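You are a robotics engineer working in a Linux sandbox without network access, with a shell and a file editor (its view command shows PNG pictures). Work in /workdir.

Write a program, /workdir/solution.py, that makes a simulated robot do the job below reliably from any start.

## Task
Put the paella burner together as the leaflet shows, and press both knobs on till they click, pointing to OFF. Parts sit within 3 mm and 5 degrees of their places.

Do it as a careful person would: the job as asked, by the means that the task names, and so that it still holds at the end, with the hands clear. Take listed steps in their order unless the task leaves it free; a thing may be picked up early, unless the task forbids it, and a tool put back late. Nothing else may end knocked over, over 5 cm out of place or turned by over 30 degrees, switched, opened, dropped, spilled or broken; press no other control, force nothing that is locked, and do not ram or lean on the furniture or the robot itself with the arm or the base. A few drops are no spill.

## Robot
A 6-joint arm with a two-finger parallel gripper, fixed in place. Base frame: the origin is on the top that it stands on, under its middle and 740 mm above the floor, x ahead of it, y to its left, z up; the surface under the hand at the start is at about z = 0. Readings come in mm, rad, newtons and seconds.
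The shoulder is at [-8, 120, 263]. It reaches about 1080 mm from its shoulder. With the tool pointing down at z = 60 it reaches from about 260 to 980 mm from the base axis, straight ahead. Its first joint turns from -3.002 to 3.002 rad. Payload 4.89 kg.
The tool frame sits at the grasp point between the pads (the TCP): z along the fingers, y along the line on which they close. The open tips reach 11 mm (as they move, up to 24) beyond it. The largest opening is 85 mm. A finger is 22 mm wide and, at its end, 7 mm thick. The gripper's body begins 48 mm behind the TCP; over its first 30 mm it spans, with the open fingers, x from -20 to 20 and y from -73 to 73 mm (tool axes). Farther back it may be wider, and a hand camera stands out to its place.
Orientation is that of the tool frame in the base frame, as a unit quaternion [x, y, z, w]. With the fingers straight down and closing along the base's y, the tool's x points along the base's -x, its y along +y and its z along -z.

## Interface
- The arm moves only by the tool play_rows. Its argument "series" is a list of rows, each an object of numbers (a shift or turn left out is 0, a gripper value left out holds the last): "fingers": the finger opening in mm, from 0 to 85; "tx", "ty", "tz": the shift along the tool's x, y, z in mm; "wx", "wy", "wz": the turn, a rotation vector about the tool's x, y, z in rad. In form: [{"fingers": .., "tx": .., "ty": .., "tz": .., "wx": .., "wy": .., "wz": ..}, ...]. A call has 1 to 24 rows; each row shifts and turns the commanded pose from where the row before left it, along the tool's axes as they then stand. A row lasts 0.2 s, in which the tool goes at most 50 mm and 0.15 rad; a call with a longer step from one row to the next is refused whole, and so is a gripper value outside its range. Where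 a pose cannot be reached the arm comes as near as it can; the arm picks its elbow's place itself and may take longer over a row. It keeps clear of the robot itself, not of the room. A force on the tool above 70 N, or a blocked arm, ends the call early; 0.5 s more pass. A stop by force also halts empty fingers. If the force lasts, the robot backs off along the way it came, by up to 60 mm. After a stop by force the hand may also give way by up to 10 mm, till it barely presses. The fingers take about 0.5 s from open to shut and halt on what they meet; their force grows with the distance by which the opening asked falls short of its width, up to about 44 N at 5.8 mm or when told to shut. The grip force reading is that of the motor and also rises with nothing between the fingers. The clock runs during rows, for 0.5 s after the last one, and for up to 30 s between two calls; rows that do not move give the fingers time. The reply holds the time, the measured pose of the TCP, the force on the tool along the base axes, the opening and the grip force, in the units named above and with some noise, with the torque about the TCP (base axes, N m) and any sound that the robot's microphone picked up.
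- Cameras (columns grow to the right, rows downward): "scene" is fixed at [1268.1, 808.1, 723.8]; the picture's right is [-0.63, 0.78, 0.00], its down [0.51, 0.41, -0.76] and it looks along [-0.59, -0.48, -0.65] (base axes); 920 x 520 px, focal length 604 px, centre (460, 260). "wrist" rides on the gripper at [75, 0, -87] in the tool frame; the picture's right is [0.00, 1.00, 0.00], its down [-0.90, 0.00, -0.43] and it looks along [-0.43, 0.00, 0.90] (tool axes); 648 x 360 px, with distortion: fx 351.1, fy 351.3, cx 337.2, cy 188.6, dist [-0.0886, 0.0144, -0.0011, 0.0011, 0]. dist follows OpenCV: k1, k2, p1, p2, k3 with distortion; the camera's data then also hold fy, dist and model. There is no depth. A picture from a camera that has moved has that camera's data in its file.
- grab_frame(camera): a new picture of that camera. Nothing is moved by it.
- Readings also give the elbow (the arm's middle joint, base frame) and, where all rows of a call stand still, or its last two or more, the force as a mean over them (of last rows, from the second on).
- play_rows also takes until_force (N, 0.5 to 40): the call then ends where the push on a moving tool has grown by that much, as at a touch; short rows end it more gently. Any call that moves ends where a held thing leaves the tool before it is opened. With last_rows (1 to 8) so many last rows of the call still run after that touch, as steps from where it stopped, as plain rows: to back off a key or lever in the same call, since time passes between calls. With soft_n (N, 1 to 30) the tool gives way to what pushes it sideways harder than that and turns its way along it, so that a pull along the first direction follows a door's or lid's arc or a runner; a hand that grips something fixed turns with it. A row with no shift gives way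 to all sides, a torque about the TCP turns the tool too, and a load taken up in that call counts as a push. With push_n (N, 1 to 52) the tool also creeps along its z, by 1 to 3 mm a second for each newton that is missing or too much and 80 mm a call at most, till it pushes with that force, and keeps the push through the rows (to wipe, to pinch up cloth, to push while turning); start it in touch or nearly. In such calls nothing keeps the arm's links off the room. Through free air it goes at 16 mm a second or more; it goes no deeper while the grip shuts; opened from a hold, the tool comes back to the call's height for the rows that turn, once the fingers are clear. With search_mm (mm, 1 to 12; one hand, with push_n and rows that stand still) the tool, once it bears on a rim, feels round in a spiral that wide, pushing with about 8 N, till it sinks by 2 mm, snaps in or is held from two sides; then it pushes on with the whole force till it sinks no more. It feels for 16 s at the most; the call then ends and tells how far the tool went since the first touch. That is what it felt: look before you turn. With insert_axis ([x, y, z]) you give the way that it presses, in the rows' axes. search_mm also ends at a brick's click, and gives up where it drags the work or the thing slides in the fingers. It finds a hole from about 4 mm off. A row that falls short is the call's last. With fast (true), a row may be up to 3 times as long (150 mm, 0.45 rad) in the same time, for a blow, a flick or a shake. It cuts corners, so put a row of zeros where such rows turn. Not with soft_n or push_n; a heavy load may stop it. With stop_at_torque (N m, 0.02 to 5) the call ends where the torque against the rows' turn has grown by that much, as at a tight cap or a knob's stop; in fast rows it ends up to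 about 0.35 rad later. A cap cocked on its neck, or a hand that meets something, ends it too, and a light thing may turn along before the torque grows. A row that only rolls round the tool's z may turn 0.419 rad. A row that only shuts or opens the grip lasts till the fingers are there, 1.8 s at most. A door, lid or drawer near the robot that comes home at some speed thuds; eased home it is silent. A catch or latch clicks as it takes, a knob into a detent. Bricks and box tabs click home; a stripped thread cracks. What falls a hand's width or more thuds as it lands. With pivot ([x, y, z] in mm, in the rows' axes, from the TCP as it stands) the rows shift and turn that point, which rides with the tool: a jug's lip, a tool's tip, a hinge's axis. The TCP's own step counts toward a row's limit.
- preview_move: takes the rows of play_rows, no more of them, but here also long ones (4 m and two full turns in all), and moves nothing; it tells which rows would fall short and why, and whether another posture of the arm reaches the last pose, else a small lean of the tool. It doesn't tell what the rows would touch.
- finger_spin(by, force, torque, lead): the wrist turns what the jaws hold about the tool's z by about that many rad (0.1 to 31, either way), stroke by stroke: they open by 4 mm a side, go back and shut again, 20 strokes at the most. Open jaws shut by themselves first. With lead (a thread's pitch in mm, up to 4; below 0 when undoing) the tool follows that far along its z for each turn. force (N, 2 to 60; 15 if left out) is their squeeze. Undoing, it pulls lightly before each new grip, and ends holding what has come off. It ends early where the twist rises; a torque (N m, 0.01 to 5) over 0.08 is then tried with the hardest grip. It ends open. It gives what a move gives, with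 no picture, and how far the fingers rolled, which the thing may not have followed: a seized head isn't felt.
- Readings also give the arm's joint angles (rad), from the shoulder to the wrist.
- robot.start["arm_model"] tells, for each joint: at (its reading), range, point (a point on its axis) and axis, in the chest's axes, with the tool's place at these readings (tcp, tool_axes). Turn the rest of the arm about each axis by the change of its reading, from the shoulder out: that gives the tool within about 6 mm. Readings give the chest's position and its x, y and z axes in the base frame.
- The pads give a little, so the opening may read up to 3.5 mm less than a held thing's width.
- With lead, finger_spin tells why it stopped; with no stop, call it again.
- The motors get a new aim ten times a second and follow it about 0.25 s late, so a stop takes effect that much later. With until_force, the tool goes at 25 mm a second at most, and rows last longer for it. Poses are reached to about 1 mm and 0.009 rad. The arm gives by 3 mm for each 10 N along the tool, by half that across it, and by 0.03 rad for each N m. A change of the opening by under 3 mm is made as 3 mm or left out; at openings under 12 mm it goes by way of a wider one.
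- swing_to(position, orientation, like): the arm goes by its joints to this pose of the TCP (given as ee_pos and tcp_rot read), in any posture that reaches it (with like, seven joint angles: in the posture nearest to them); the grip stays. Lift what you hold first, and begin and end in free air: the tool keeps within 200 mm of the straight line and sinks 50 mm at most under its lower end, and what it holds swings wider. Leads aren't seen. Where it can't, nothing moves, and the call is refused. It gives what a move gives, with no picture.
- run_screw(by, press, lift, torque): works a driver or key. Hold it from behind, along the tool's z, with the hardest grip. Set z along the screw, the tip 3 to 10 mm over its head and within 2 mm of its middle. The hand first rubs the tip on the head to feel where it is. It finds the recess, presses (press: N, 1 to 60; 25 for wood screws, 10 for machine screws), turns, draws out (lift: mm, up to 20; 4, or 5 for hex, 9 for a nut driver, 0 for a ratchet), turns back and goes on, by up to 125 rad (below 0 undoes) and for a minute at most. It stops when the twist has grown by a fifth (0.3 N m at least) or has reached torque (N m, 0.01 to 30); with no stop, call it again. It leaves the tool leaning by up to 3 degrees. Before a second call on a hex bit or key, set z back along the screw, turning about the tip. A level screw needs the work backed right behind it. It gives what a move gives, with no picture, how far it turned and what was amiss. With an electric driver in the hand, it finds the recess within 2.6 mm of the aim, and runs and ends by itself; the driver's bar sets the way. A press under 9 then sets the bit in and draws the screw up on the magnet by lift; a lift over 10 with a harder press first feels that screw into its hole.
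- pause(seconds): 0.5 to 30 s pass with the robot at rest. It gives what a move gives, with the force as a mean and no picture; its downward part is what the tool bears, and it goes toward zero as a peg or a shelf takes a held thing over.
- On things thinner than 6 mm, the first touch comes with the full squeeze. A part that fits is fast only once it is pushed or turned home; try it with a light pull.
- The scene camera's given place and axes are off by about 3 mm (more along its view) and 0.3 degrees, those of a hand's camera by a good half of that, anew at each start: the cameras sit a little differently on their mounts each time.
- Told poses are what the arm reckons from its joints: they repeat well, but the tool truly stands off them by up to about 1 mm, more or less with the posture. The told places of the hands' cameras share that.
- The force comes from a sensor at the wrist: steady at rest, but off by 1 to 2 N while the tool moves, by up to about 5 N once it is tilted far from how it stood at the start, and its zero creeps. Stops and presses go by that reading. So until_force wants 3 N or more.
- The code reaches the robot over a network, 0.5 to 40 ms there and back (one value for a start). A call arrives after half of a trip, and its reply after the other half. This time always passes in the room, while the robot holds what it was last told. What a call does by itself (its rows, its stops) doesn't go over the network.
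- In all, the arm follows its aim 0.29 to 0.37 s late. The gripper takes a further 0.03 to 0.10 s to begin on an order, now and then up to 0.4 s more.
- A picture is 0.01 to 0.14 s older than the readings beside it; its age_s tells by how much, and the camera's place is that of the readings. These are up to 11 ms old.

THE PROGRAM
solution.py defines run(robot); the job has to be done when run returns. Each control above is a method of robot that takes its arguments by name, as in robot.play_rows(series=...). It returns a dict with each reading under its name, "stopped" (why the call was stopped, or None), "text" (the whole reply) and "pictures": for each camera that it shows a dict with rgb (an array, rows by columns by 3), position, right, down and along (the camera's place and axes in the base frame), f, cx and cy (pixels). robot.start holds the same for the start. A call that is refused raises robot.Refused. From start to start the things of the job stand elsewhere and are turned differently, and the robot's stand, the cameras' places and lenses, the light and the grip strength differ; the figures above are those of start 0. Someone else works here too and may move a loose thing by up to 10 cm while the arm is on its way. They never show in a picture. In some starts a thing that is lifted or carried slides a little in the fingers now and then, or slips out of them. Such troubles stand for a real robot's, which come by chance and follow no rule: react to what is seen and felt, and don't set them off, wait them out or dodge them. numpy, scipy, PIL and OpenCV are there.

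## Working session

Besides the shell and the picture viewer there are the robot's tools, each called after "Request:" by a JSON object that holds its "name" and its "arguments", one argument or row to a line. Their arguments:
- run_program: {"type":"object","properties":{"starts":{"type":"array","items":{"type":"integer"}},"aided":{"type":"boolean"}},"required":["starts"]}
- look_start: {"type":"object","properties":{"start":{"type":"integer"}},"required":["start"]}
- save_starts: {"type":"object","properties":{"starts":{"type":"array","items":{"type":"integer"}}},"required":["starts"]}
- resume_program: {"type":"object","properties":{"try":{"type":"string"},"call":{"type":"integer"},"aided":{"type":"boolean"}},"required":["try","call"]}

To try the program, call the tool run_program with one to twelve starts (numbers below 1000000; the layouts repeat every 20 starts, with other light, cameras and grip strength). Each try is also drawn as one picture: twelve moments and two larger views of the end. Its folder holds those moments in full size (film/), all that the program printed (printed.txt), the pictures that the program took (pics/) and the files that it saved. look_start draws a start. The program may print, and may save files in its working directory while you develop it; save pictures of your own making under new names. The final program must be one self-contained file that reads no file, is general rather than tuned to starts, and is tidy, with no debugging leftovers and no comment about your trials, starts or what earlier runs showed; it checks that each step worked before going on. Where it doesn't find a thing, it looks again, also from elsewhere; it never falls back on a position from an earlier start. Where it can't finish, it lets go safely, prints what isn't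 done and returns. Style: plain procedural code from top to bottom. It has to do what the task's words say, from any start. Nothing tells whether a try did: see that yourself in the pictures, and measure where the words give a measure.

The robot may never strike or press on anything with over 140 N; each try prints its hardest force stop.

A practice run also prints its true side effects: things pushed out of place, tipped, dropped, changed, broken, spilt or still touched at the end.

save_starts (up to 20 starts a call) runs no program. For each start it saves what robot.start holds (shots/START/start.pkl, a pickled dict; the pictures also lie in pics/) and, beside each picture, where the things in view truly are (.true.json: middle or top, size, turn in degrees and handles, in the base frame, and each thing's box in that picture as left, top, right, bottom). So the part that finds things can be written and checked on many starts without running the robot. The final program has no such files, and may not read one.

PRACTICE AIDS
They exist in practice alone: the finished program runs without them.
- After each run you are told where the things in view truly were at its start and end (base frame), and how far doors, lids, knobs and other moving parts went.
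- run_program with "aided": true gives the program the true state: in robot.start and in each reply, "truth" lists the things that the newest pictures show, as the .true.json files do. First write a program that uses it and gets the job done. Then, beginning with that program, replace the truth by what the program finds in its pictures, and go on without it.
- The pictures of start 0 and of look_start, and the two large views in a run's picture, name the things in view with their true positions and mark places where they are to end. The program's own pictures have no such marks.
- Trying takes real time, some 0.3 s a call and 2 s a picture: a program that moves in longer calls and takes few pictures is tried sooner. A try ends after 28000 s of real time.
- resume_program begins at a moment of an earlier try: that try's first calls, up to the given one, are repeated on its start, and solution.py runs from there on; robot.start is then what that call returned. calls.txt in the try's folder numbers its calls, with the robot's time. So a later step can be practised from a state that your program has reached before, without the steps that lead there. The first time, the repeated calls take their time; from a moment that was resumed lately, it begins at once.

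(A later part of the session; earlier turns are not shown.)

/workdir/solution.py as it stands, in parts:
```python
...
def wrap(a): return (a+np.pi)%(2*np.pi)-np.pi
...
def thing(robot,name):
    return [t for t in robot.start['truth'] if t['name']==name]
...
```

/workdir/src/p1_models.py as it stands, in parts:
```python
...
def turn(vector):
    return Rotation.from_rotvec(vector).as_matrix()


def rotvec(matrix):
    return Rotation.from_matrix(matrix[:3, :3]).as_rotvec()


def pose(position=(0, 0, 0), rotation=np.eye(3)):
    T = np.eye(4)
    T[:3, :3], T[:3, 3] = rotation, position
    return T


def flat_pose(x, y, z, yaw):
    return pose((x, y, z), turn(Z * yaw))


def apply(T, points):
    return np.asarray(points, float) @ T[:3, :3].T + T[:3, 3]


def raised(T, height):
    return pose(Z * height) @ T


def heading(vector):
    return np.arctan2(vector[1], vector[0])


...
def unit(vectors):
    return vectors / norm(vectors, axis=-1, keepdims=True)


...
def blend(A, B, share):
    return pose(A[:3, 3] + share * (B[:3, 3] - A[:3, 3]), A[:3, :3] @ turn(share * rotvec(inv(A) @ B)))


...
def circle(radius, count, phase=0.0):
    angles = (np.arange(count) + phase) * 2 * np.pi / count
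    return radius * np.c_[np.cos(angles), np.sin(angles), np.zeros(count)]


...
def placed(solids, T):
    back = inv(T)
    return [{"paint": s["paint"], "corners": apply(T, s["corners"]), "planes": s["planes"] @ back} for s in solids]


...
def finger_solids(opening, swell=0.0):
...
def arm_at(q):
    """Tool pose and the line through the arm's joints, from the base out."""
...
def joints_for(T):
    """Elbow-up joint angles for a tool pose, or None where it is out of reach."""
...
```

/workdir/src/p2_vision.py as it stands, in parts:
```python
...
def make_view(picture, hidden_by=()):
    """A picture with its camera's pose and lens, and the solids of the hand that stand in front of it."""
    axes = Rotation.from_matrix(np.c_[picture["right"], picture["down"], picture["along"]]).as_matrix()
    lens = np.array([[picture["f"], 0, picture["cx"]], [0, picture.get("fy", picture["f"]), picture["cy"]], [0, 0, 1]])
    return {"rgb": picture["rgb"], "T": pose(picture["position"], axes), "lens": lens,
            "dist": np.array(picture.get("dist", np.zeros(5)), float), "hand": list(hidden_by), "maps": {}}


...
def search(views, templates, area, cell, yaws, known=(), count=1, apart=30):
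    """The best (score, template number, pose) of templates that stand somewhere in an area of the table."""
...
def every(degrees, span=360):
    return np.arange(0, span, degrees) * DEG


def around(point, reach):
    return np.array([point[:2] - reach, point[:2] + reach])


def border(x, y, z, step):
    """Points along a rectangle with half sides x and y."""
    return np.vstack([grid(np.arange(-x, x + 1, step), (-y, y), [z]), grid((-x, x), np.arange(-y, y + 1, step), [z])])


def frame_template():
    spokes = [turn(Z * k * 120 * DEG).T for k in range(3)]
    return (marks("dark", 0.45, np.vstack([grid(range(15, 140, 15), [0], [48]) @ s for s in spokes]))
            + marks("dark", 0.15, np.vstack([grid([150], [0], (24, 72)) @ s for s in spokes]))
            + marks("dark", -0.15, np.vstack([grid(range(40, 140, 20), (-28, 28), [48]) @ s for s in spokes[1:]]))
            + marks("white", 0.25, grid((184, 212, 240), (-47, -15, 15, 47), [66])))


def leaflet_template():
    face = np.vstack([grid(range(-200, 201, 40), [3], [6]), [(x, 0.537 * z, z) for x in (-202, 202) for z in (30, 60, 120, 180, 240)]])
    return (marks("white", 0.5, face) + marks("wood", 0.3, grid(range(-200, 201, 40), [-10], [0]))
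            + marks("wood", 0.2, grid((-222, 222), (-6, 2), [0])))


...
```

View /tmp/a.png

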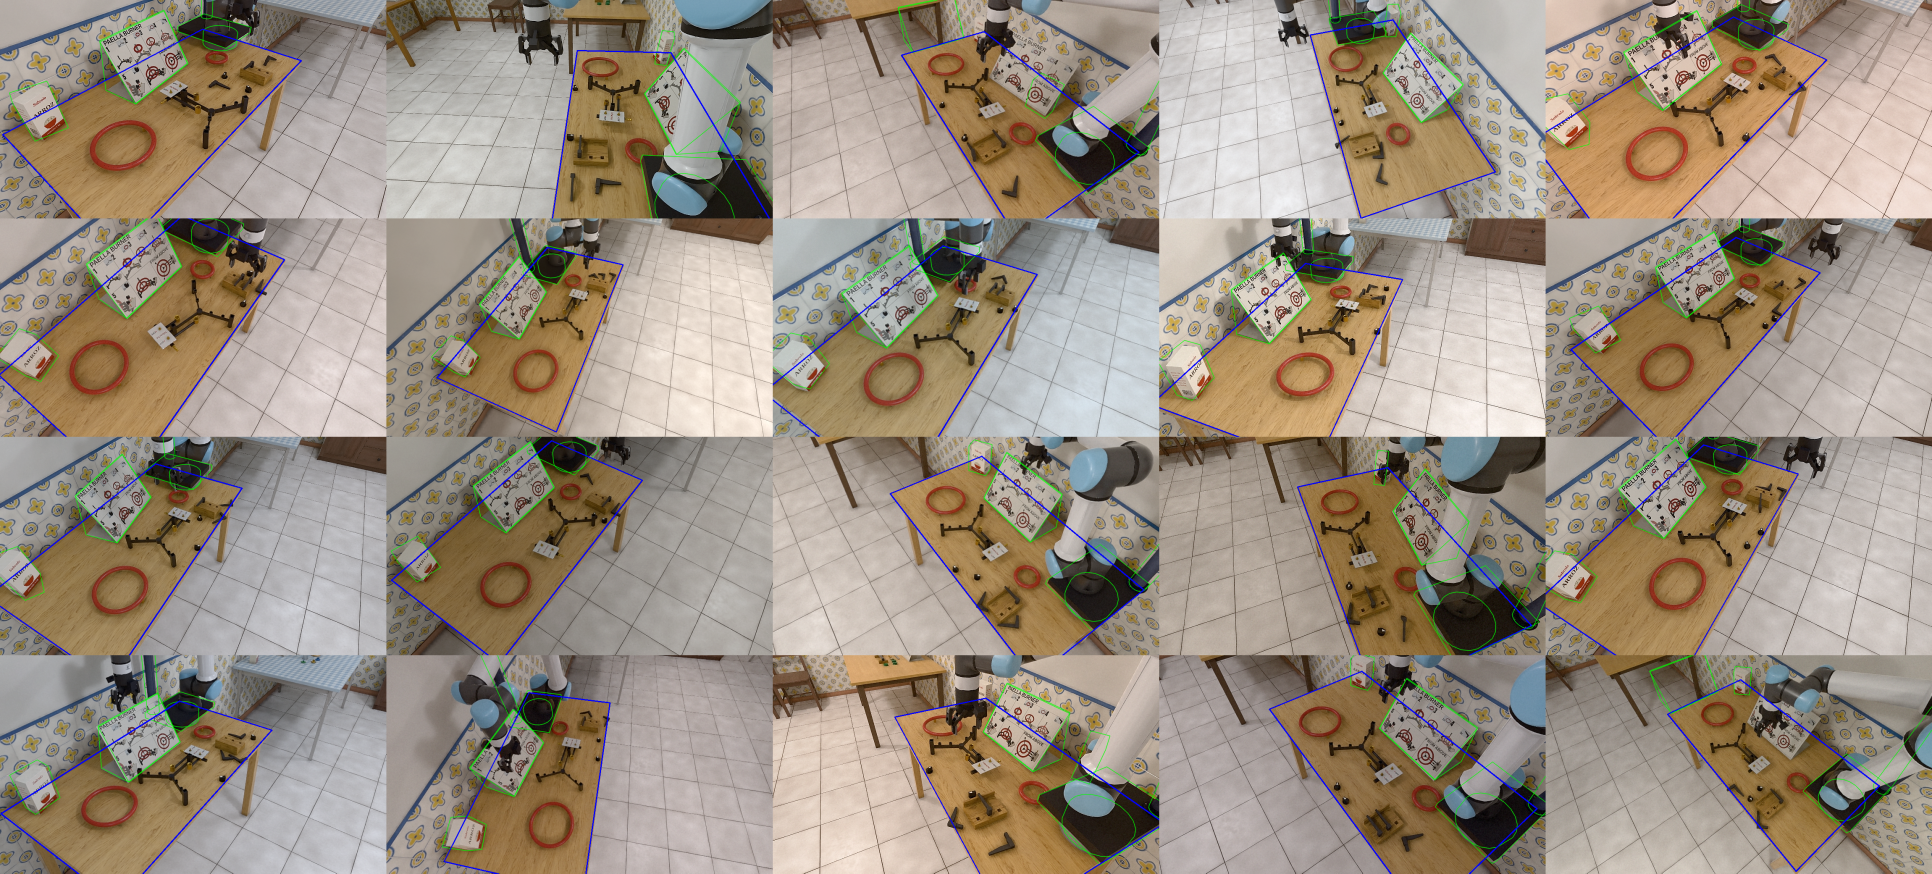

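```bash
cd /workdir/src; cat > p3_motion.py <<'EOF'
# ---------------------------------------------------------------- clearance

ROOMY = 25.0
BULKY = ("leaflet", "wall", "stand", "rice box")


def solids_of(job, without=()):
    return [s for thing in job["things"] if not any(thing is w for w in without) for s in placed(SOLIDS[thing["kind"]], thing["T"])]


def obstacles(job, without=(), extra=()):
    """Surface points of what stands on the table; the coarsely known things are kept apart."""
    things = [t for t in job["things"] if not any(t is w for w in without)] + list(extra)
    fine, bulky = ([apply(t["T"], SKIN[t["kind"]]) for t in things if (t["kind"] in BULKY) == big] for big in (False, True))
    fine, bulky = np.vstack(fine + [-1000 * Z]), np.vstack(bulky)
    return {"points": np.vstack([fine, bulky]), "margin": np.r_[np.zeros(len(fine)), np.full(len(bulky), 7.0)],
            "for arm": np.vstack([fine[::25], bulky]), "fine": cKDTree(fine), "bulky": cKDTree(bulky)}


def from_segment(points, a, b):
    share = np.clip((points - a) @ (b - a) / ((b - a) @ (b - a)), 0, 1)
    return norm(points - a - share[:, None] * (b - a), axis=1).min(initial=1e3)


def hand_solids(opening, made={}):
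    if round(opening) not in made:
        made[round(opening)] = finger_solids(round(opening)) + HAND_BODY
    return made[round(opening)]


def clearance(room, T, opening, load=None):
    """The least gap left by hand, arm and load (points in the tool's axes) at a tool pose; negative if out of reach."""
    q = joints_for(T)
    if q is None:
        return -100.0
    hand, line = hand_solids(opening), arm_at(q)[1]
    corners = apply(T, np.vstack([s["corners"] for s in hand]))
    gaps = [ROOMY, corners[:, 2].min() + 1]
    local = apply(inv(T), room["points"])
    near = (np.abs(local - (20, 0, -135)) < (80 + ROOMY, 75 + ROOMY, 160 + ROOMY)).all(1)
    if near.any():
        gaps += [((local[near] @ s["planes"][:, :3].T + s["planes"][:, 3]).max(1) - room["margin"][near]).min() for s in hand]
    if load is not None:
        carried = apply(T, load)
        gaps += [room["fine"].query(carried, distance_upper_bound=ROOMY)[0].min() - 1,
                 room["bulky"].query(carried, distance_upper_bound=ROOMY)[0].min() - 7, carried[:, 2].min() + 6]
        corners = np.vstack([corners, carried])
    gaps += [from_segment(corners, line[k], line[k + 1]) - radius for k, radius in ((0, 85), (1, 75), (2, 70), (4, 58))]
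    gaps += [from_segment(room["for arm"], line[k], line[k + 1]) - radius for k, radius in ((3, 75), (4, 62), (5, 68), (6, 64))]
    gaps += [line[5:, 2].min() - 70]
    return min(gaps)


def straight(A, B, step=25.0):
    distance, angle = gap(A, B)
    count = int(max(distance / step, angle / (0.004 * step))) + 1
    return [blend(A, B, k / count) for k in range(1, count + 1)]


def by_joints(A, B):
    a, b = joints_for(A), joints_for(B)
    if a is None or b is None:
        return None
    count = int(max(np.abs(b - a).max() / 0.12, gap(A, B)[0] / 30)) + 1
    return [arm_at(a + (b - a) * k / count)[0] for k in range(1, count + 1)]


def way_up(room, T, height, opening, load):
    """Poses from T up to a height: straight up or, from under an overhang, with a step aside."""
    top = max(height - T[2, 3], 0)
    needed = min(clearance(room, T, opening, load) - 1, 6)
    for aside in np.vstack([np.zeros(3), circle(30, 8), circle(60, 8)]):
        low = pose(aside + Z * min(top, 12)) @ T
        way = straight(T, low, 12) + straight(low, pose(aside + Z * top) @ T, 15)
        if all(clearance(room, P, opening, load) >= needed for P in way):
            return way
        if load is None or joints_for(raised(T, top)) is None:
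            return None
    return None


def plan_way(room, start, goal, opening, load=None, hub=None):
    """Free poses from start to goal, over the lowest height that leaves room; failing that, by way of the hub."""
    for height in (0, 130, 170, 210, 260, 320, 380, 440):
        if 0 < height <= min(start[2, 3], goal[2, 3]):
            continue
        up, down = way_up(room, start, height, opening, load), way_up(room, goal, height, opening, load)
        across = up and down and by_joints(up[-1], down[-1])
        if across:
            needed = min(clearance(room, up[-1], opening, load) - 1, clearance(room, down[-1], opening, load) - 1, 15)
            if all(clearance(room, P, opening, load) >= max(needed, 3) for P in across):
                return [up, across, down[-2::-1] + [goal]]
    if hub is not None:
        first, second = plan_way(room, start, hub, opening, load), plan_way(room, hub, goal, opening, load)
        return first and second and first + second
    return None


# ---------------------------------------------------------------- moving

def note(job, reply):
    job["reply"] = reply
    job["tool"] = pose(reply["ee_pos"], Rotation.from_quat(reply["tcp_rot"]).as_matrix())
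    job["joints"] = np.delete(reply["joint angles"], 2)
    job["opening"] = reply["grip_width"]
    return reply


def rest(job, seconds=0.5):
    """Wait, and return the mean force on the tool."""
    return np.array(note(job, job["robot"].pause(seconds=seconds))["mean force"])


def paced(poses, pace):
    """Resample a path into rows of at most pace mm that start and end gently."""
    lengths = [max(d / pace, a / min(0.0045 * pace, 0.14), 1e-6) for d, a in map(gap, poses, poses[1:])]
    ends = np.r_[0, np.cumsum(lengths)]
    count = int(ends[-1]) + 1
    speeds = np.r_[0.35, 0.7, np.ones(count - 2), 0.65, 0.3] if count > 2 else np.array([0.4, 1, 0.6] if count > 1 else [1.0])
    reached = np.cumsum(speeds) / speeds.sum() * ends[-1]
    legs = np.minimum(np.searchsorted(ends, reached), len(lengths)) - 1
    return [blend(poses[k], poses[k + 1], (s - ends[k]) / lengths[k]) for k, s in zip(legs, reached)]


def follow(job, legs, pace=45.0, **options):
    """Move along some lists of poses. Returns None, or the reason why the move was cut short."""
    poses = [job["tool"]]
    for leg in legs:
        if max(gap(poses[-1], P)[0] + 100 * gap(poses[-1], P)[1] for P in leg) > 0.05:
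            poses += paced([poses[-1]] + leg, pace)
    steps = [inv(A) @ B for A, B in zip(poses, poses[1:])]
    rows = [dict(zip(("tx", "ty", "tz", "wx", "wy", "wz"), map(float, np.r_[S[:3, 3], rotvec(S)]))) for S in steps]
    for first in range(0, len(rows), 24):
        stopped = note(job, job["robot"].play_rows(series=rows[first:first + 24], **options))["stopped"]
        if stopped:
            return stopped
    return None


def glide(job, goal, pace=20.0, **options):
    return follow(job, [[goal]], pace, **options)


def set_fingers(job, opening):
    note(job, job["robot"].play_rows(series=[{"fingers": float(opening)}]))
    rest(job)


def load_of(job):
    held = job["held"]
    return None if held is None else apply(held["in hand"], SKIN[held["kind"]][::3])


def travel(job, goal):
    """Go to a pose through free air. Returns whether the hand got there."""
    room, load = obstacles(job, [job["held"]]), load_of(job)
    way = plan_way(room, job["tool"], goal, job["opening"], load, job["hub"])
    if way is None or follow(job, way, 45 if load is None else 32):
        return False
    return gap(job["tool"], goal)[0] < 10


# ---------------------------------------------------------------- looking

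def look(job):
    """A picture from the hand's camera, taken at rest."""
    rest(job)
    picture = job["robot"].grab_frame(camera="wrist")["pictures"]["wrist"]
    view = make_view(picture, placed(finger_solids(job["opening"], 1.2), job["tool"]))
    view["T"] = view["T"] @ job["mount"]
    return view


def look_from_afar(job):
    return make_view(job["robot"].grab_frame(camera="scene")["pictures"]["scene"])


def vantage(target, distance, bearing, slant):
    """The tool pose that shows a target above the fingers, along a line that is slant off the vertical."""
    axes = turn(Z * bearing) @ turn(-Y * (slant - 17 * DEG)) @ np.diag([-1.0, 1, -1])
    return pose(target - axes @ apply(CAMERA, distance * unit(np.array([0, -0.15, 1]))), axes)


def look_at(job, target, distance, slant, earlier=(), bearing=None):
    """Picture a target from about this distance and slant, from another side than in the earlier views."""
    room, options = obstacles(job, [job["held"]]), []
    for stretch in (1, 1.25, 1.6, 0.8):
        for lean in (0, -12, 12, 24, -24):
            for way in every(20):
                T = vantage(target, distance * stretch, way, slant + lean * DEG)
                q = joints_for(T)
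                if q is not None:
                    sight = unit(apply(T, CAMERA[:3, 3]) - target)
                    alike = sum(max(0, 0.55 - norm(sight - unit(v["T"][:3, 3] - target))) for v in earlier)
                    off = 0 if bearing is None else abs(wrap(way - bearing))
                    options.append((3 * abs(stretch - 1) + abs(lean) / 20 + 6 * alike + 1.5 * off + 0.2 * norm(q - job["joints"]), T))
    tries = 0
    for _, T in sorted(options, key=lambda o: o[0]):
        if tries < 6 and clearance(room, T, job["opening"], load_of(job)) > 18:
            if travel(job, T):
                return [look(job)]
            tries += 1
    return []


EOF
cat > ../dev/ex3.py <<'EOF'
import pickle
def run(robot):
    job={"robot":robot,"things":[{"kind":"stand","T":np.eye(4)}],"held":None,"mount":np.eye(4),"hub":None}
    note(job,robot.start)
    v=make_view(robot.start["pictures"]["scene"]); stand=SOLIDS['stand']
    table=search([v],[TABLE],around(np.zeros(2),700),12,every(2,180))[0][2]
    L=search([v],[leaflet_template()],apply(table,border(400,230,0,400)),6,every(2),stand)[0][2]
    if L[:3,1]@table[:3,1]<0: table=table@flat_pose(0,0,0,np.pi)
    F=search([v],[frame_template()],apply(table,border(650,350,0,650)),5,every(3),stand)[0][2]
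    job["things"]+=[{"kind":"leaflet","T":L},{"kind":"wall","T":table@pose((0,355,0))},{"kind":"frame","T":F}]
    views=[]
    xs=sorted((-480,-240,0,240,480),key=lambda x:norm(apply(table,(x,-130,0))))
    for x in xs:
        views+=look_at(job,apply(table,(x,-130,0)),520,8*DEG)
        print('survey',x,len(views),job['tool'][:3,3],job['reply']['time'])
    views.append(look_from_afar(job))
    F=search(views,[frame_template()],around(F[:3,3],120),4,every(2),stand)[0][2]
    F,share,_=fit('frame',F,views[:-1],sigma=ON_TABLE); job['things'][-1]['T']=F
    cal=[]
    for k,(x,d,s) in enumerate(((170,200,15),(20,260,40),(170,200,40),(20,260,15),(100,300,5),(100,230,30))):
        cal+=look_at(job,apply(F,(x,0,50)),d,s*DEG,bearing=heading(F[:3,3])+(k-2.5)*60*DEG)
        print('cal',len(cal),job['tool'][:3,3],job['reply']['time'])
    pickle.dump(dict(views=[dict(w,maps={}) for w in views],cal=cal,table=table,L=L,F=F),open('survey.pkl','wb'))
EOF
cd ..; cat src/p1*.py src/p2*.py src/p3*.py dev/ex3.py > solution.py
```

```text
(no output)
```

Request:
{"name": "run_program", "arguments": {
  "starts": [3,6]
}}

```text
start 3: the program ran to its end; ended at 47 s after 35 calls; force stops 0; side effects: none; picture: runs/006_start3/film.png
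truly, at the start (base frame, mm): burner frame middle [590.0, -155.0, 43.0], turned 3.0 degrees; small burner ring middle [881.0, -71.0, 20.0], turned 6.0 degrees; large burner ring middle [259.0, -190.0, 20.0], turned -95.0 degrees; pan support middle [826.0, -365.0, -13.0], turned -70.0 degrees; pan support middle [1051.0, -215.0, 6.0], turned -38.0 degrees; pan support middle [927.0, -203.0, 6.0], turned -15.0 degrees; gas knob middle [632.0, -354.0, 12.0], turned 139.0 degrees; gas knob middle [720.0, -346.0, 12.0], turned -59.0 degrees
truly, at the end (base frame, mm): burner frame middle [590.0, -155.0, 43.0], turned 3.0 degrees; small burner ring middle [881.0, -71.0, 20.0], turned 6.0 degrees; large burner ring middle [259.0, -190.0, 20.0], turned -95.0 degrees; pan support middle [826.0, -365.0, -13.0], turned -70.0 degrees; pan support middle [1051.0, -215.0, 6.0], turned -38.0 degrees; pan support middle [927.0, -203.0, 6.0], turned -15.0 degrees; gas knob middle [632.0, -354.0, 12.0], turned 139.0 degrees; gas knob middle [720.0, -346.0, 12.0], turned -59.0 degrees; support holder middle [885.0, -265.0, 27.0], turned 0.0 degrees; leaflet middle [621.0, 150.0, 133.0], turned 9.0 degrees
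survey -480 1 [ 126.  -206.6  410.8] 4.8
survey -240 2 [ 310.5 -158.9  316. ] 8.0
survey 0 3 [ 536.4 -158.1  416.8] 11.5
survey 240 4 [ 776.4 -162.1  418.6] 14.9
survey 480 5 [ 953.3 -157.3  411. ] 23.1
cal 1 [ 664.  -153.2  155. ] 27.4
cal 2 [545.  -93.  198.4] 31.4
cal 3 [ 663.9 -131.8  153.9] 35.3
cal 4 [ 538.  -155.3  212.1] 39.4
cal 5 [ 619.  -123.5  248.7] 43.2
cal 6 [ 631.1 -166.7  181.9] 47.2

start 6: the program ran to its end; ended at 42 s after 34 calls; force stops 0; side effects: none; picture: runs/006_start6/film.png
truly, at the start (base frame, mm): burner frame middle [328.0, -384.0, 42.0], turned 90.0 degrees; small burner ring middle [228.0, -99.0, 20.0], turned 122.0 degrees; large burner ring middle [306.0, -819.0, 20.0], turned 132.0 degrees; pan support middle [474.0, 60.0, 6.0], turned 79.0 degrees; pan support middle [406.0, 30.0, 6.0], turned 96.0 degrees; pan support middle [362.0, 6.0, 6.0], turned 137.0 degrees; gas knob middle [361.0, -166.0, 12.0], turned -137.0 degrees; gas knob middle [493.0, -152.0, 12.0], turned 113.0 degrees; support holder middle [415.0, -65.0, 27.0], turned 90.0 degrees
truly, at the end (base frame, mm): burner frame middle [328.0, -384.0, 42.0], turned 90.0 degrees; small burner ring middle [228.0, -99.0, 20.0], turned 122.0 degrees; large burner ring middle [306.0, -819.0, 20.0], turned 132.0 degrees; pan support middle [474.0, 60.0, 6.0], turned 79.0 degrees; pan support middle [406.0, 30.0, 6.0], turned 96.0 degrees; pan support middle [362.0, 6.0, 6.0], turned 137.0 degrees; gas knob middle [361.0, -166.0, 12.0], turned -137.0 degrees; gas knob middle [493.0, -152.0, 12.0], turned 113.0 degrees; leaflet middle [-2.0, -471.0, 133.0], turned 94.0 degrees; support holder middle [415.0, -65.0, 27.0], turned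 90.0 degrees
survey 480 1 [363.9 140.3 410.5] 4.2
survey 240 2 [ 295.  -142.9  418.4] 7.9
survey 0 3 [ 297.3 -381.5  418. ] 11.2
survey -240 4 [ 295.7 -620.   418.4] 14.5
survey -480 5 [ 257.  -782.6  406.3] 17.4
cal 1 [ 313.7 -286.2  156.5] 23.4
cal 2 [ 377.  -400.3  200.6] 27.3
cal 3 [ 324.5 -267.   154.9] 31.0
cal 4 [ 331.6 -444.4  213. ] 34.9
cal 5 [ 350.9 -343.8  250.7] 38.6
cal 6 [ 324.5 -384.2  183.2] 41.9
```

```bash
cd /workdir && ls -la . src dev runs && cat src/p1_models.py
```

```text
.:
total 72
drwxr-xr-x  8 agent agent  4096 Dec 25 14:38 .
drwxr-xr-x 22 root  root   4096 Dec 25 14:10 ..
drwxr-xr-x  2 agent agent  4096 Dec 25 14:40 dev
drwxr-xr-x  2 agent agent  4096 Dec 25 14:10 pics
drwxr-xr-x  8 agent agent  4096 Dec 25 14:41 runs
drwxr-xr-x 22 agent agent  4096 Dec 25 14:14 shots
-rw-r--r--  1 agent agent 35867 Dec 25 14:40 solution.py
drwxr-xr-x  2 agent agent  4096 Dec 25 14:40 src
drwxr-xr-x  3 agent agent  4096 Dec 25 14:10 start0

dev:
total 80004
drwxr-xr-x 2 agent agent     4096 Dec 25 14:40 .
drwxr-xr-x 8 agent agent     4096 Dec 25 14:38 ..
-rw-r--r-- 1 agent agent     2054 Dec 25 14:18 ex1.py
-rw-r--r-- 1 agent agent     1165 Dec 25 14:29 ex2.py
-rw-r--r-- 1 agent agent     1525 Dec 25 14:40 ex3.py
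-rw-r--r-- 1 agent agent     1856 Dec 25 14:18 ex_base.py
-rw-r--r-- 1 agent agent     1494 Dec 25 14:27 fitframe.py
-rw-r--r-- 1 agent agent     3376 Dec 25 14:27 fitparts.py
-rw-r--r-- 1 agent agent     1329 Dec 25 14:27 frame4.pkl
-rw-r--r-- 1 agent agent     1072 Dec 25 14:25 geo.py
-rw-r--r-- 1 agent agent 39830021 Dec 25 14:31 hand.pkl
-rw-r--r-- 1 agent agent     1442 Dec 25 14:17 kin.py
-rw-r--r-- 1 agent agent     1092 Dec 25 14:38 load.py
-rw-r--r-- 1 agent agent     7761 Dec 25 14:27 mod.py
-rw-r--r-- 1 agent agent  5602824 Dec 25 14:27 ring110.pkl
-rw-r--r-- 1 agent agent  6303132 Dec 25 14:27 ring55.pkl
-rw-r--r-- 1 agent agent      752 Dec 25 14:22 sheet.py
-rw-r--r-- 1 agent agent 30117395 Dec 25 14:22 shots4.pkl
-rw-r--r-- 1 agent agent     1278 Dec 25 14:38 t.py

runs:
total 32
drwxr-xr-x 8 agent agent 4096 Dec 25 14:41 .
drwxr-xr-x 8 agent agent 4096 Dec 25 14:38 ..
drwxr-xr-x 3 agent agent 4096 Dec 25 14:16 002_start3
drwxr-xr-x 4 agent agent 4096 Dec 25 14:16 003_start0
drwxr-xr-x 4 agent agent 4096 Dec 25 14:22 004_start4
drwxr-xr-x 4 agent agent 4096 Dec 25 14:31 005_start18
drwxr-xr-x 4 agent agent 4096 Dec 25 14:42 006_start3
drwxr-xr-x 4 agent agent 4096 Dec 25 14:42 006_start6

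src:
total 48
drwxr-xr-x 2 agent agent  4096 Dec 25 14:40 .
drwxr-xr-x 8 agent agent  4096 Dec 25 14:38 ..
-rw-r--r-- 1 agent agent 10732 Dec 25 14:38 p1_models.py
-rw-r--r-- 1 agent agent 14414 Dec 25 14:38 p2_vision.py
-rw-r--r-- 1 agent agent  9196 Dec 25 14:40 p3_motion.py
"""Assemble the paella burner: small ring, large ring, three pan supports, two knobs.

Parts are found by fitting solid models to the edges in calibrated pictures. Grips and
paths are checked against these models, parts are set in under force control, and each
step is confirmed by looking at the result. Units are mm, rad and N; poses are 4x4 matrices.
"""
import cv2
import numpy as np
from scipy.ndimage import gaussian_filter1d
from scipy.spatial import ConvexHull, cKDTree
from scipy.spatial.transform import Rotation

# ---------------------------------------------------------------- geometry

X, Y, Z = np.eye(3)
DEG = np.pi / 180
norm = np.linalg.norm
inv = np.linalg.inv


def turn(vector):
    return Rotation.from_rotvec(vector).as_matrix()


def rotvec(matrix):
    return Rotation.from_matrix(matrix[:3, :3]).as_rotvec()


def pose(position=(0, 0, 0), rotation=np.eye(3)):
    T = np.eye(4)
    T[:3, :3], T[:3, 3] = rotation, position
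    return T


def flat_pose(x, y, z, yaw):
    return pose((x, y, z), turn(Z * yaw))


def apply(T, points):
    return np.asarray(points, float) @ T[:3, :3].T + T[:3, 3]


def raised(T, height):
    return pose(Z * height) @ T


def heading(vector):
    return np.arctan2(vector[1], vector[0])


def wrap(angle, period=2 * np.pi):
    return (angle + period / 2) % period - period / 2


def unit(vectors):
    return vectors / norm(vectors, axis=-1, keepdims=True)


def gap(A, B):
    """Distance and angle between two poses."""
    return norm(A[:3, 3] - B[:3, 3]), norm(rotvec(inv(A) @ B))


def blend(A, B, share):
    return pose(A[:3, 3] + share * (B[:3, 3] - A[:3, 3]), A[:3, :3] @ turn(share * rotvec(inv(A) @ B)))


# ---------------------------------------------------------------- models: lists of convex solids

def box(x0, x1, y0, y1, z0, z1):
    return np.array([(x, y, z) for x in (x0, x1) for y in (y0, y1) for z in (z0, z1)], float)


def bevelled(x0, x1, y0, y1, z0, z1, c):
    return np.vstack([box(x0, x1, y0 + c, y1 - c, z0 + c, z1 - c), box(x0 + c, x1 - c, y0, y1, z0 + c, z1 - c),
                      box(x0 + c, x1 - c, y0 + c, y1 - c, z0, z1)])


def circle(radius, count, phase=0.0):
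    angles = (np.arange(count) + phase) * 2 * np.pi / count
    return radius * np.c_[np.cos(angles), np.sin(angles), np.zeros(count)]


def rod(start, end, radius, sides=20):
    start, end = np.array(start, float), np.array(end, float)
    rim = circle(radius * (1 + (np.pi / sides) ** 2 / 3), sides) @ np.linalg.svd([end - start])[2][[1, 2, 0]]
    return np.vstack([start + rim, end + rim])


def upright(x, y, z0, z1, radius):
    return rod((x, y, z0), (x, y, z1), radius)


def solid(paint, *corners):
    corners = np.vstack(corners)
    return {"paint": paint, "corners": corners, "planes": np.unique(ConvexHull(corners).equations.round(5), axis=0)}


def placed(solids, T):
    back = inv(T)
    return [{"paint": s["paint"], "corners": apply(T, s["corners"]), "planes": s["planes"] @ back} for s in solids]


def skin(solids, spacing):
    """Points all over the surface of some solids."""
    points = []
    for s in solids:
        for a, b, c in s["corners"][ConvexHull(s["corners"]).simplices]:
            n = int(max(norm(b - a), norm(c - a), norm(c - b)) / spacing) + 1
            i, j = np.triu_indices(n + 1)
            points.append(a + np.outer(i / n, b - a) + np.outer(1 - j / n, c - a))
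    points = np.vstack(points)
    return points[np.unique(np.round(points / spacing), axis=0, return_index=True)[1]]


def frame_solids():
    """Origin on the table under the hub, x towards the valve plate and its OFF marks."""
    solids = [solid("black", upright(0, 0, 34, 55, 14)), solid("white", box(176.5, 247.2, -55.5, 55.5, 65, 66)),
              solid("black", rod((200, -70, 44), (200, 64, 44), 9)), solid("dull", rod((200, 64, 44), (200, 97, 44), 5))]
    for k in range(3):
        spoke = [bevelled(140, 160, -10, 10, 4, 85, 0.4), upright(150, 0, 0, 5, 10.3), box(0, 150 if k else 195, -3, 3, 36, 53)]
        spoke += [upright(r, 0, 52, 67, 8) for r in (55, 110) if k]
        solids += placed([solid("black", c) for c in spoke], flat_pose(0, 0, 0, k * 120 * DEG))
    for x, y in (SPIGOT["small ring"], SPIGOT["large ring"]):
        solids += [solid("brass", upright(x, y, 40, 67, 12)), solid("black", rod((x, y, 46), (190, y, 46), 5.9)),
                   solid("brass", upright(200, y, 65, 68, 7)), solid("brass", upright(200, y, 66, 80, 3)),
                   solid("dull", box(189, 211, y - 9, y + 9, 33, 60))]
    return solids


def ring_solids(name, pieces=48):
    """Origin at the level of the legs' tips; the axes are those of the frame when the ring is on it."""
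    radius = RADIUS[name]
    section = circle(9.15, 16)[:, [0, 2, 1]] + (radius * (1 + (np.pi / pieces) ** 2 / 3), 0, 30)
    piece = [solid("red", section, section @ turn(Z * 2 * np.pi / pieces).T)]
    solids = [placed(piece, flat_pose(0, 0, 0, 2 * np.pi * k / pieces))[0] for k in range(pieces)]
    solids += [solid("dull", upright(x, y, 0, 23, 4)) for x, y, _ in circle(radius, 3)[1:]]
    return solids + [solid("dull", upright(*SPIGOT[name], 0, 23, 8))]


def support_solids():
    """Origin in the middle of the shoulder, the peg down, the arm along x."""
    return [solid("black", bevelled(-8, 8, -8, 8, 0, 34, 1.2)),
            solid("black", bevelled(-6.1, 6.1, -6.1, 6.1, -22, 2, 0.5), box(-4.5, 4.5, -4.5, 4.5, -24, -23)),
            solid("black", bevelled(0, 41, -4, 4, 18.2, 34, 0.6), bevelled(82, 85, -4, 4, 26.2, 34, 0.6))]


def knob_solids():
    """Origin in the middle of the underside, the pointer along x."""
    pointer = np.array([(1.6, -4.8, 24), (1.6, 4.8, 24), (15, 0, 24)])
    return [solid("black", rod((0, 0, 0), (0, 0, 6), 16, 32)), solid("black", bevelled(-15.1, 15.1, -6.2, 6.2, 5, 24, 0.5)),
            solid("white", pointer, pointer + 0.1 * Z)]


def leaflet_solids():
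    """Origin in the middle of the lower edge, y towards the wall."""
    return [solid("white", box(-210, 210, 0, 3, 0, 4), box(-210, 210, 141, 144, 263, 267)),
            solid("dull", box(-210, 210, 3, 193, 0, 3), box(-210, 210, 141, 144, 258, 262))]


RADIUS = {"small ring": 55.0, "large ring": 110.0}
SPIGOT = {"small ring": (46.1, 30.0), "large ring": (105.8, -30.0)}
FLAME_HOLES = {"small ring": 23, "large ring": 46}
SOLIDS = {"frame": frame_solids(), "small ring": ring_solids("small ring"), "large ring": ring_solids("large ring"),
          "support": support_solids(), "knob": knob_solids(), "leaflet": leaflet_solids(),
          "holder": [solid("dull", box(-50, 50, -68, 68, 0, 30)), solid("dull", box(42, 50, -68, 68, 30, 54))],
          "rice box": [solid("dull", box(-62, 62, -38, 38, 0, 185))],
          "wall": [solid("dull", box(-900, 900, 0, 1, 0, 900))],
          "stand": [solid("dull", box(-118, 152, -215, 143, 68, 101)), solid("dull", upright(0, 0, 0, 70, 105)),
                    solid("dull", upright(-88, -172, 100, 900, 36))]}
SPACING = {"leaflet": 12, "wall": 30, "stand": 10, "rice box": 10}
SKIN = {kind: skin(solids, SPACING.get(kind, 3)) for kind, solids in SOLIDS.items()}

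# Where each kind of part belongs, in the frame's axes, and how deep it goes in.
SEATS = {"small ring": [pose((0, 0, 46))], "large ring": [pose((0, 0, 46))],
         "support": [flat_pose(*p[:2], 85, heading(-p)) for p in circle(150, 3)],
         "knob": [pose((200, y, 68)) for y in (-30, 30)]}
DEPTH = {"small ring": 21.0, "large ring": 21.0, "support": 24.0, "knob": 12.0}


def fingertip(opening):
    """How far the fingertips reach beyond the TCP."""
    return 10.5 + 0.93 * (np.sqrt(57.15 ** 2 - (opening / 2 - 4.9) ** 2) - 43.04)


def finger_solids(opening, swell=0.0):
    tip, face, s = fingertip(opening), opening / 2, swell
    finger = [solid("hand", box(-11 - s, 11 + s, face - s, face + 7 + s, tip - 38, tip + s)),
              solid("hand", box(-9 - s, 9 + s, face + 1, face + 13 + s, tip - 45, tip - 6 + s)),
              solid("hand", box(-15 - s, 15 + s, face + 1 - s, face + 28 + s, tip - 52, tip - 38 + s),
                    box(-20, 20, 5, 64 + opening / 8.5 + s, -96, -62))]
    return finger + placed(finger, flat_pose(0, 0, 0, np.pi))


HAND_BODY = [solid("hand", c) for c in (box(-17, 17, -46, 46, -105, -48), rod((0, 0, -295), (0, 0, -103), 40, 10),
                                        box(-54, -30, -16, 16, -123, -85), box(63, 99, -16, 16, -120, -85),
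                                        box(38, 70, -8, 8, -128, -104))]
CAMERA = pose((75, 0, -86.5), np.array([Y, unit(np.array([-0.9025, 0, -0.4307])), unit(np.array([-0.4307, 0, 0.9025]))]).T)

# ---------------------------------------------------------------- the arm

SHOULDER = np.array([60.0, 0.0, 263.0])
UPPER_ARM, FOREARM, WRIST_OFFSET, WRIST_LINK, HAND_LENGTH = 425.0, 392.2, 134.0, 100.0, 242.0
JOINT_MIN = np.array([-2.9, -1.6, 0.25, -1.1, 0.3, -2.98])
JOINT_MAX = np.array([2.9, 1.9, 2.78, 4.7, 2.84, 2.98])


def arm_at(q):
    """Tool pose and the line through the arm's joints, from the base out."""
    out, side = turn(Z * q[0]).T[:2]
    elbow = SHOULDER + UPPER_ARM * (np.sin(q[1]) * out + np.cos(q[1]) * Z)
    wrist = elbow + FOREARM * (np.sin(q[1] + q[2]) * out + np.cos(q[1] + q[2]) * Z)
    pitch = q[1] + q[2] - q[3]
    link = np.cos(pitch) * out - np.sin(pitch) * Z
    z = np.cos(q[4]) * side - np.sin(q[4]) * (np.sin(pitch) * out + np.cos(pitch) * Z)
    x = -np.cos(q[5]) * link - np.sin(q[5]) * np.cross(z, link)
    hand = wrist + WRIST_OFFSET * side + WRIST_LINK * link
    line = [SHOULDER - 160 * Z, SHOULDER, SHOULDER + 138 * side, elbow + 138 * side, elbow, wrist,
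            wrist + WRIST_OFFSET * side, hand]
    return pose(hand + HAND_LENGTH * z, np.c_[x, np.cross(z, x), z]), np.array(line)


def joints_for(T):
    """Elbow-up joint angles for a tool pose, or None where it is out of reach."""
    x, z = T[:3, 0], T[:3, 2]
    hand = T[:3, 3] - HAND_LENGTH * z - SHOULDER
    if norm(hand[:2]) < WRIST_OFFSET + 40:
        return None
    base = wrap(heading(hand) - np.arcsin(WRIST_OFFSET / norm(hand[:2])))
    out, side = turn(Z * base).T[:2]
    pitch = np.arctan2(-z @ out, -z[2])
    link = np.cos(pitch) * out - np.sin(pitch) * Z
    a, b = (hand - WRIST_LINK * link) @ out, (hand - WRIST_LINK * link)[2]
    elbow = np.arccos(np.clip((a * a + b * b - UPPER_ARM ** 2 - FOREARM ** 2) / (2 * UPPER_ARM * FOREARM), -1, 1))
    lift = np.arctan2(a, b) - np.arctan2(FOREARM * np.sin(elbow), UPPER_ARM + FOREARM * np.cos(elbow))
    q = np.array([base, lift, elbow, wrap(lift + elbow - pitch - 1.8) + 1.8, np.arccos(np.clip(z @ side, -1, 1)),
                  np.arctan2(-x @ np.cross(z, link), -x @ link)])
    return q if (q > JOINT_MIN).all() and (q < JOINT_MAX).all() else None
```

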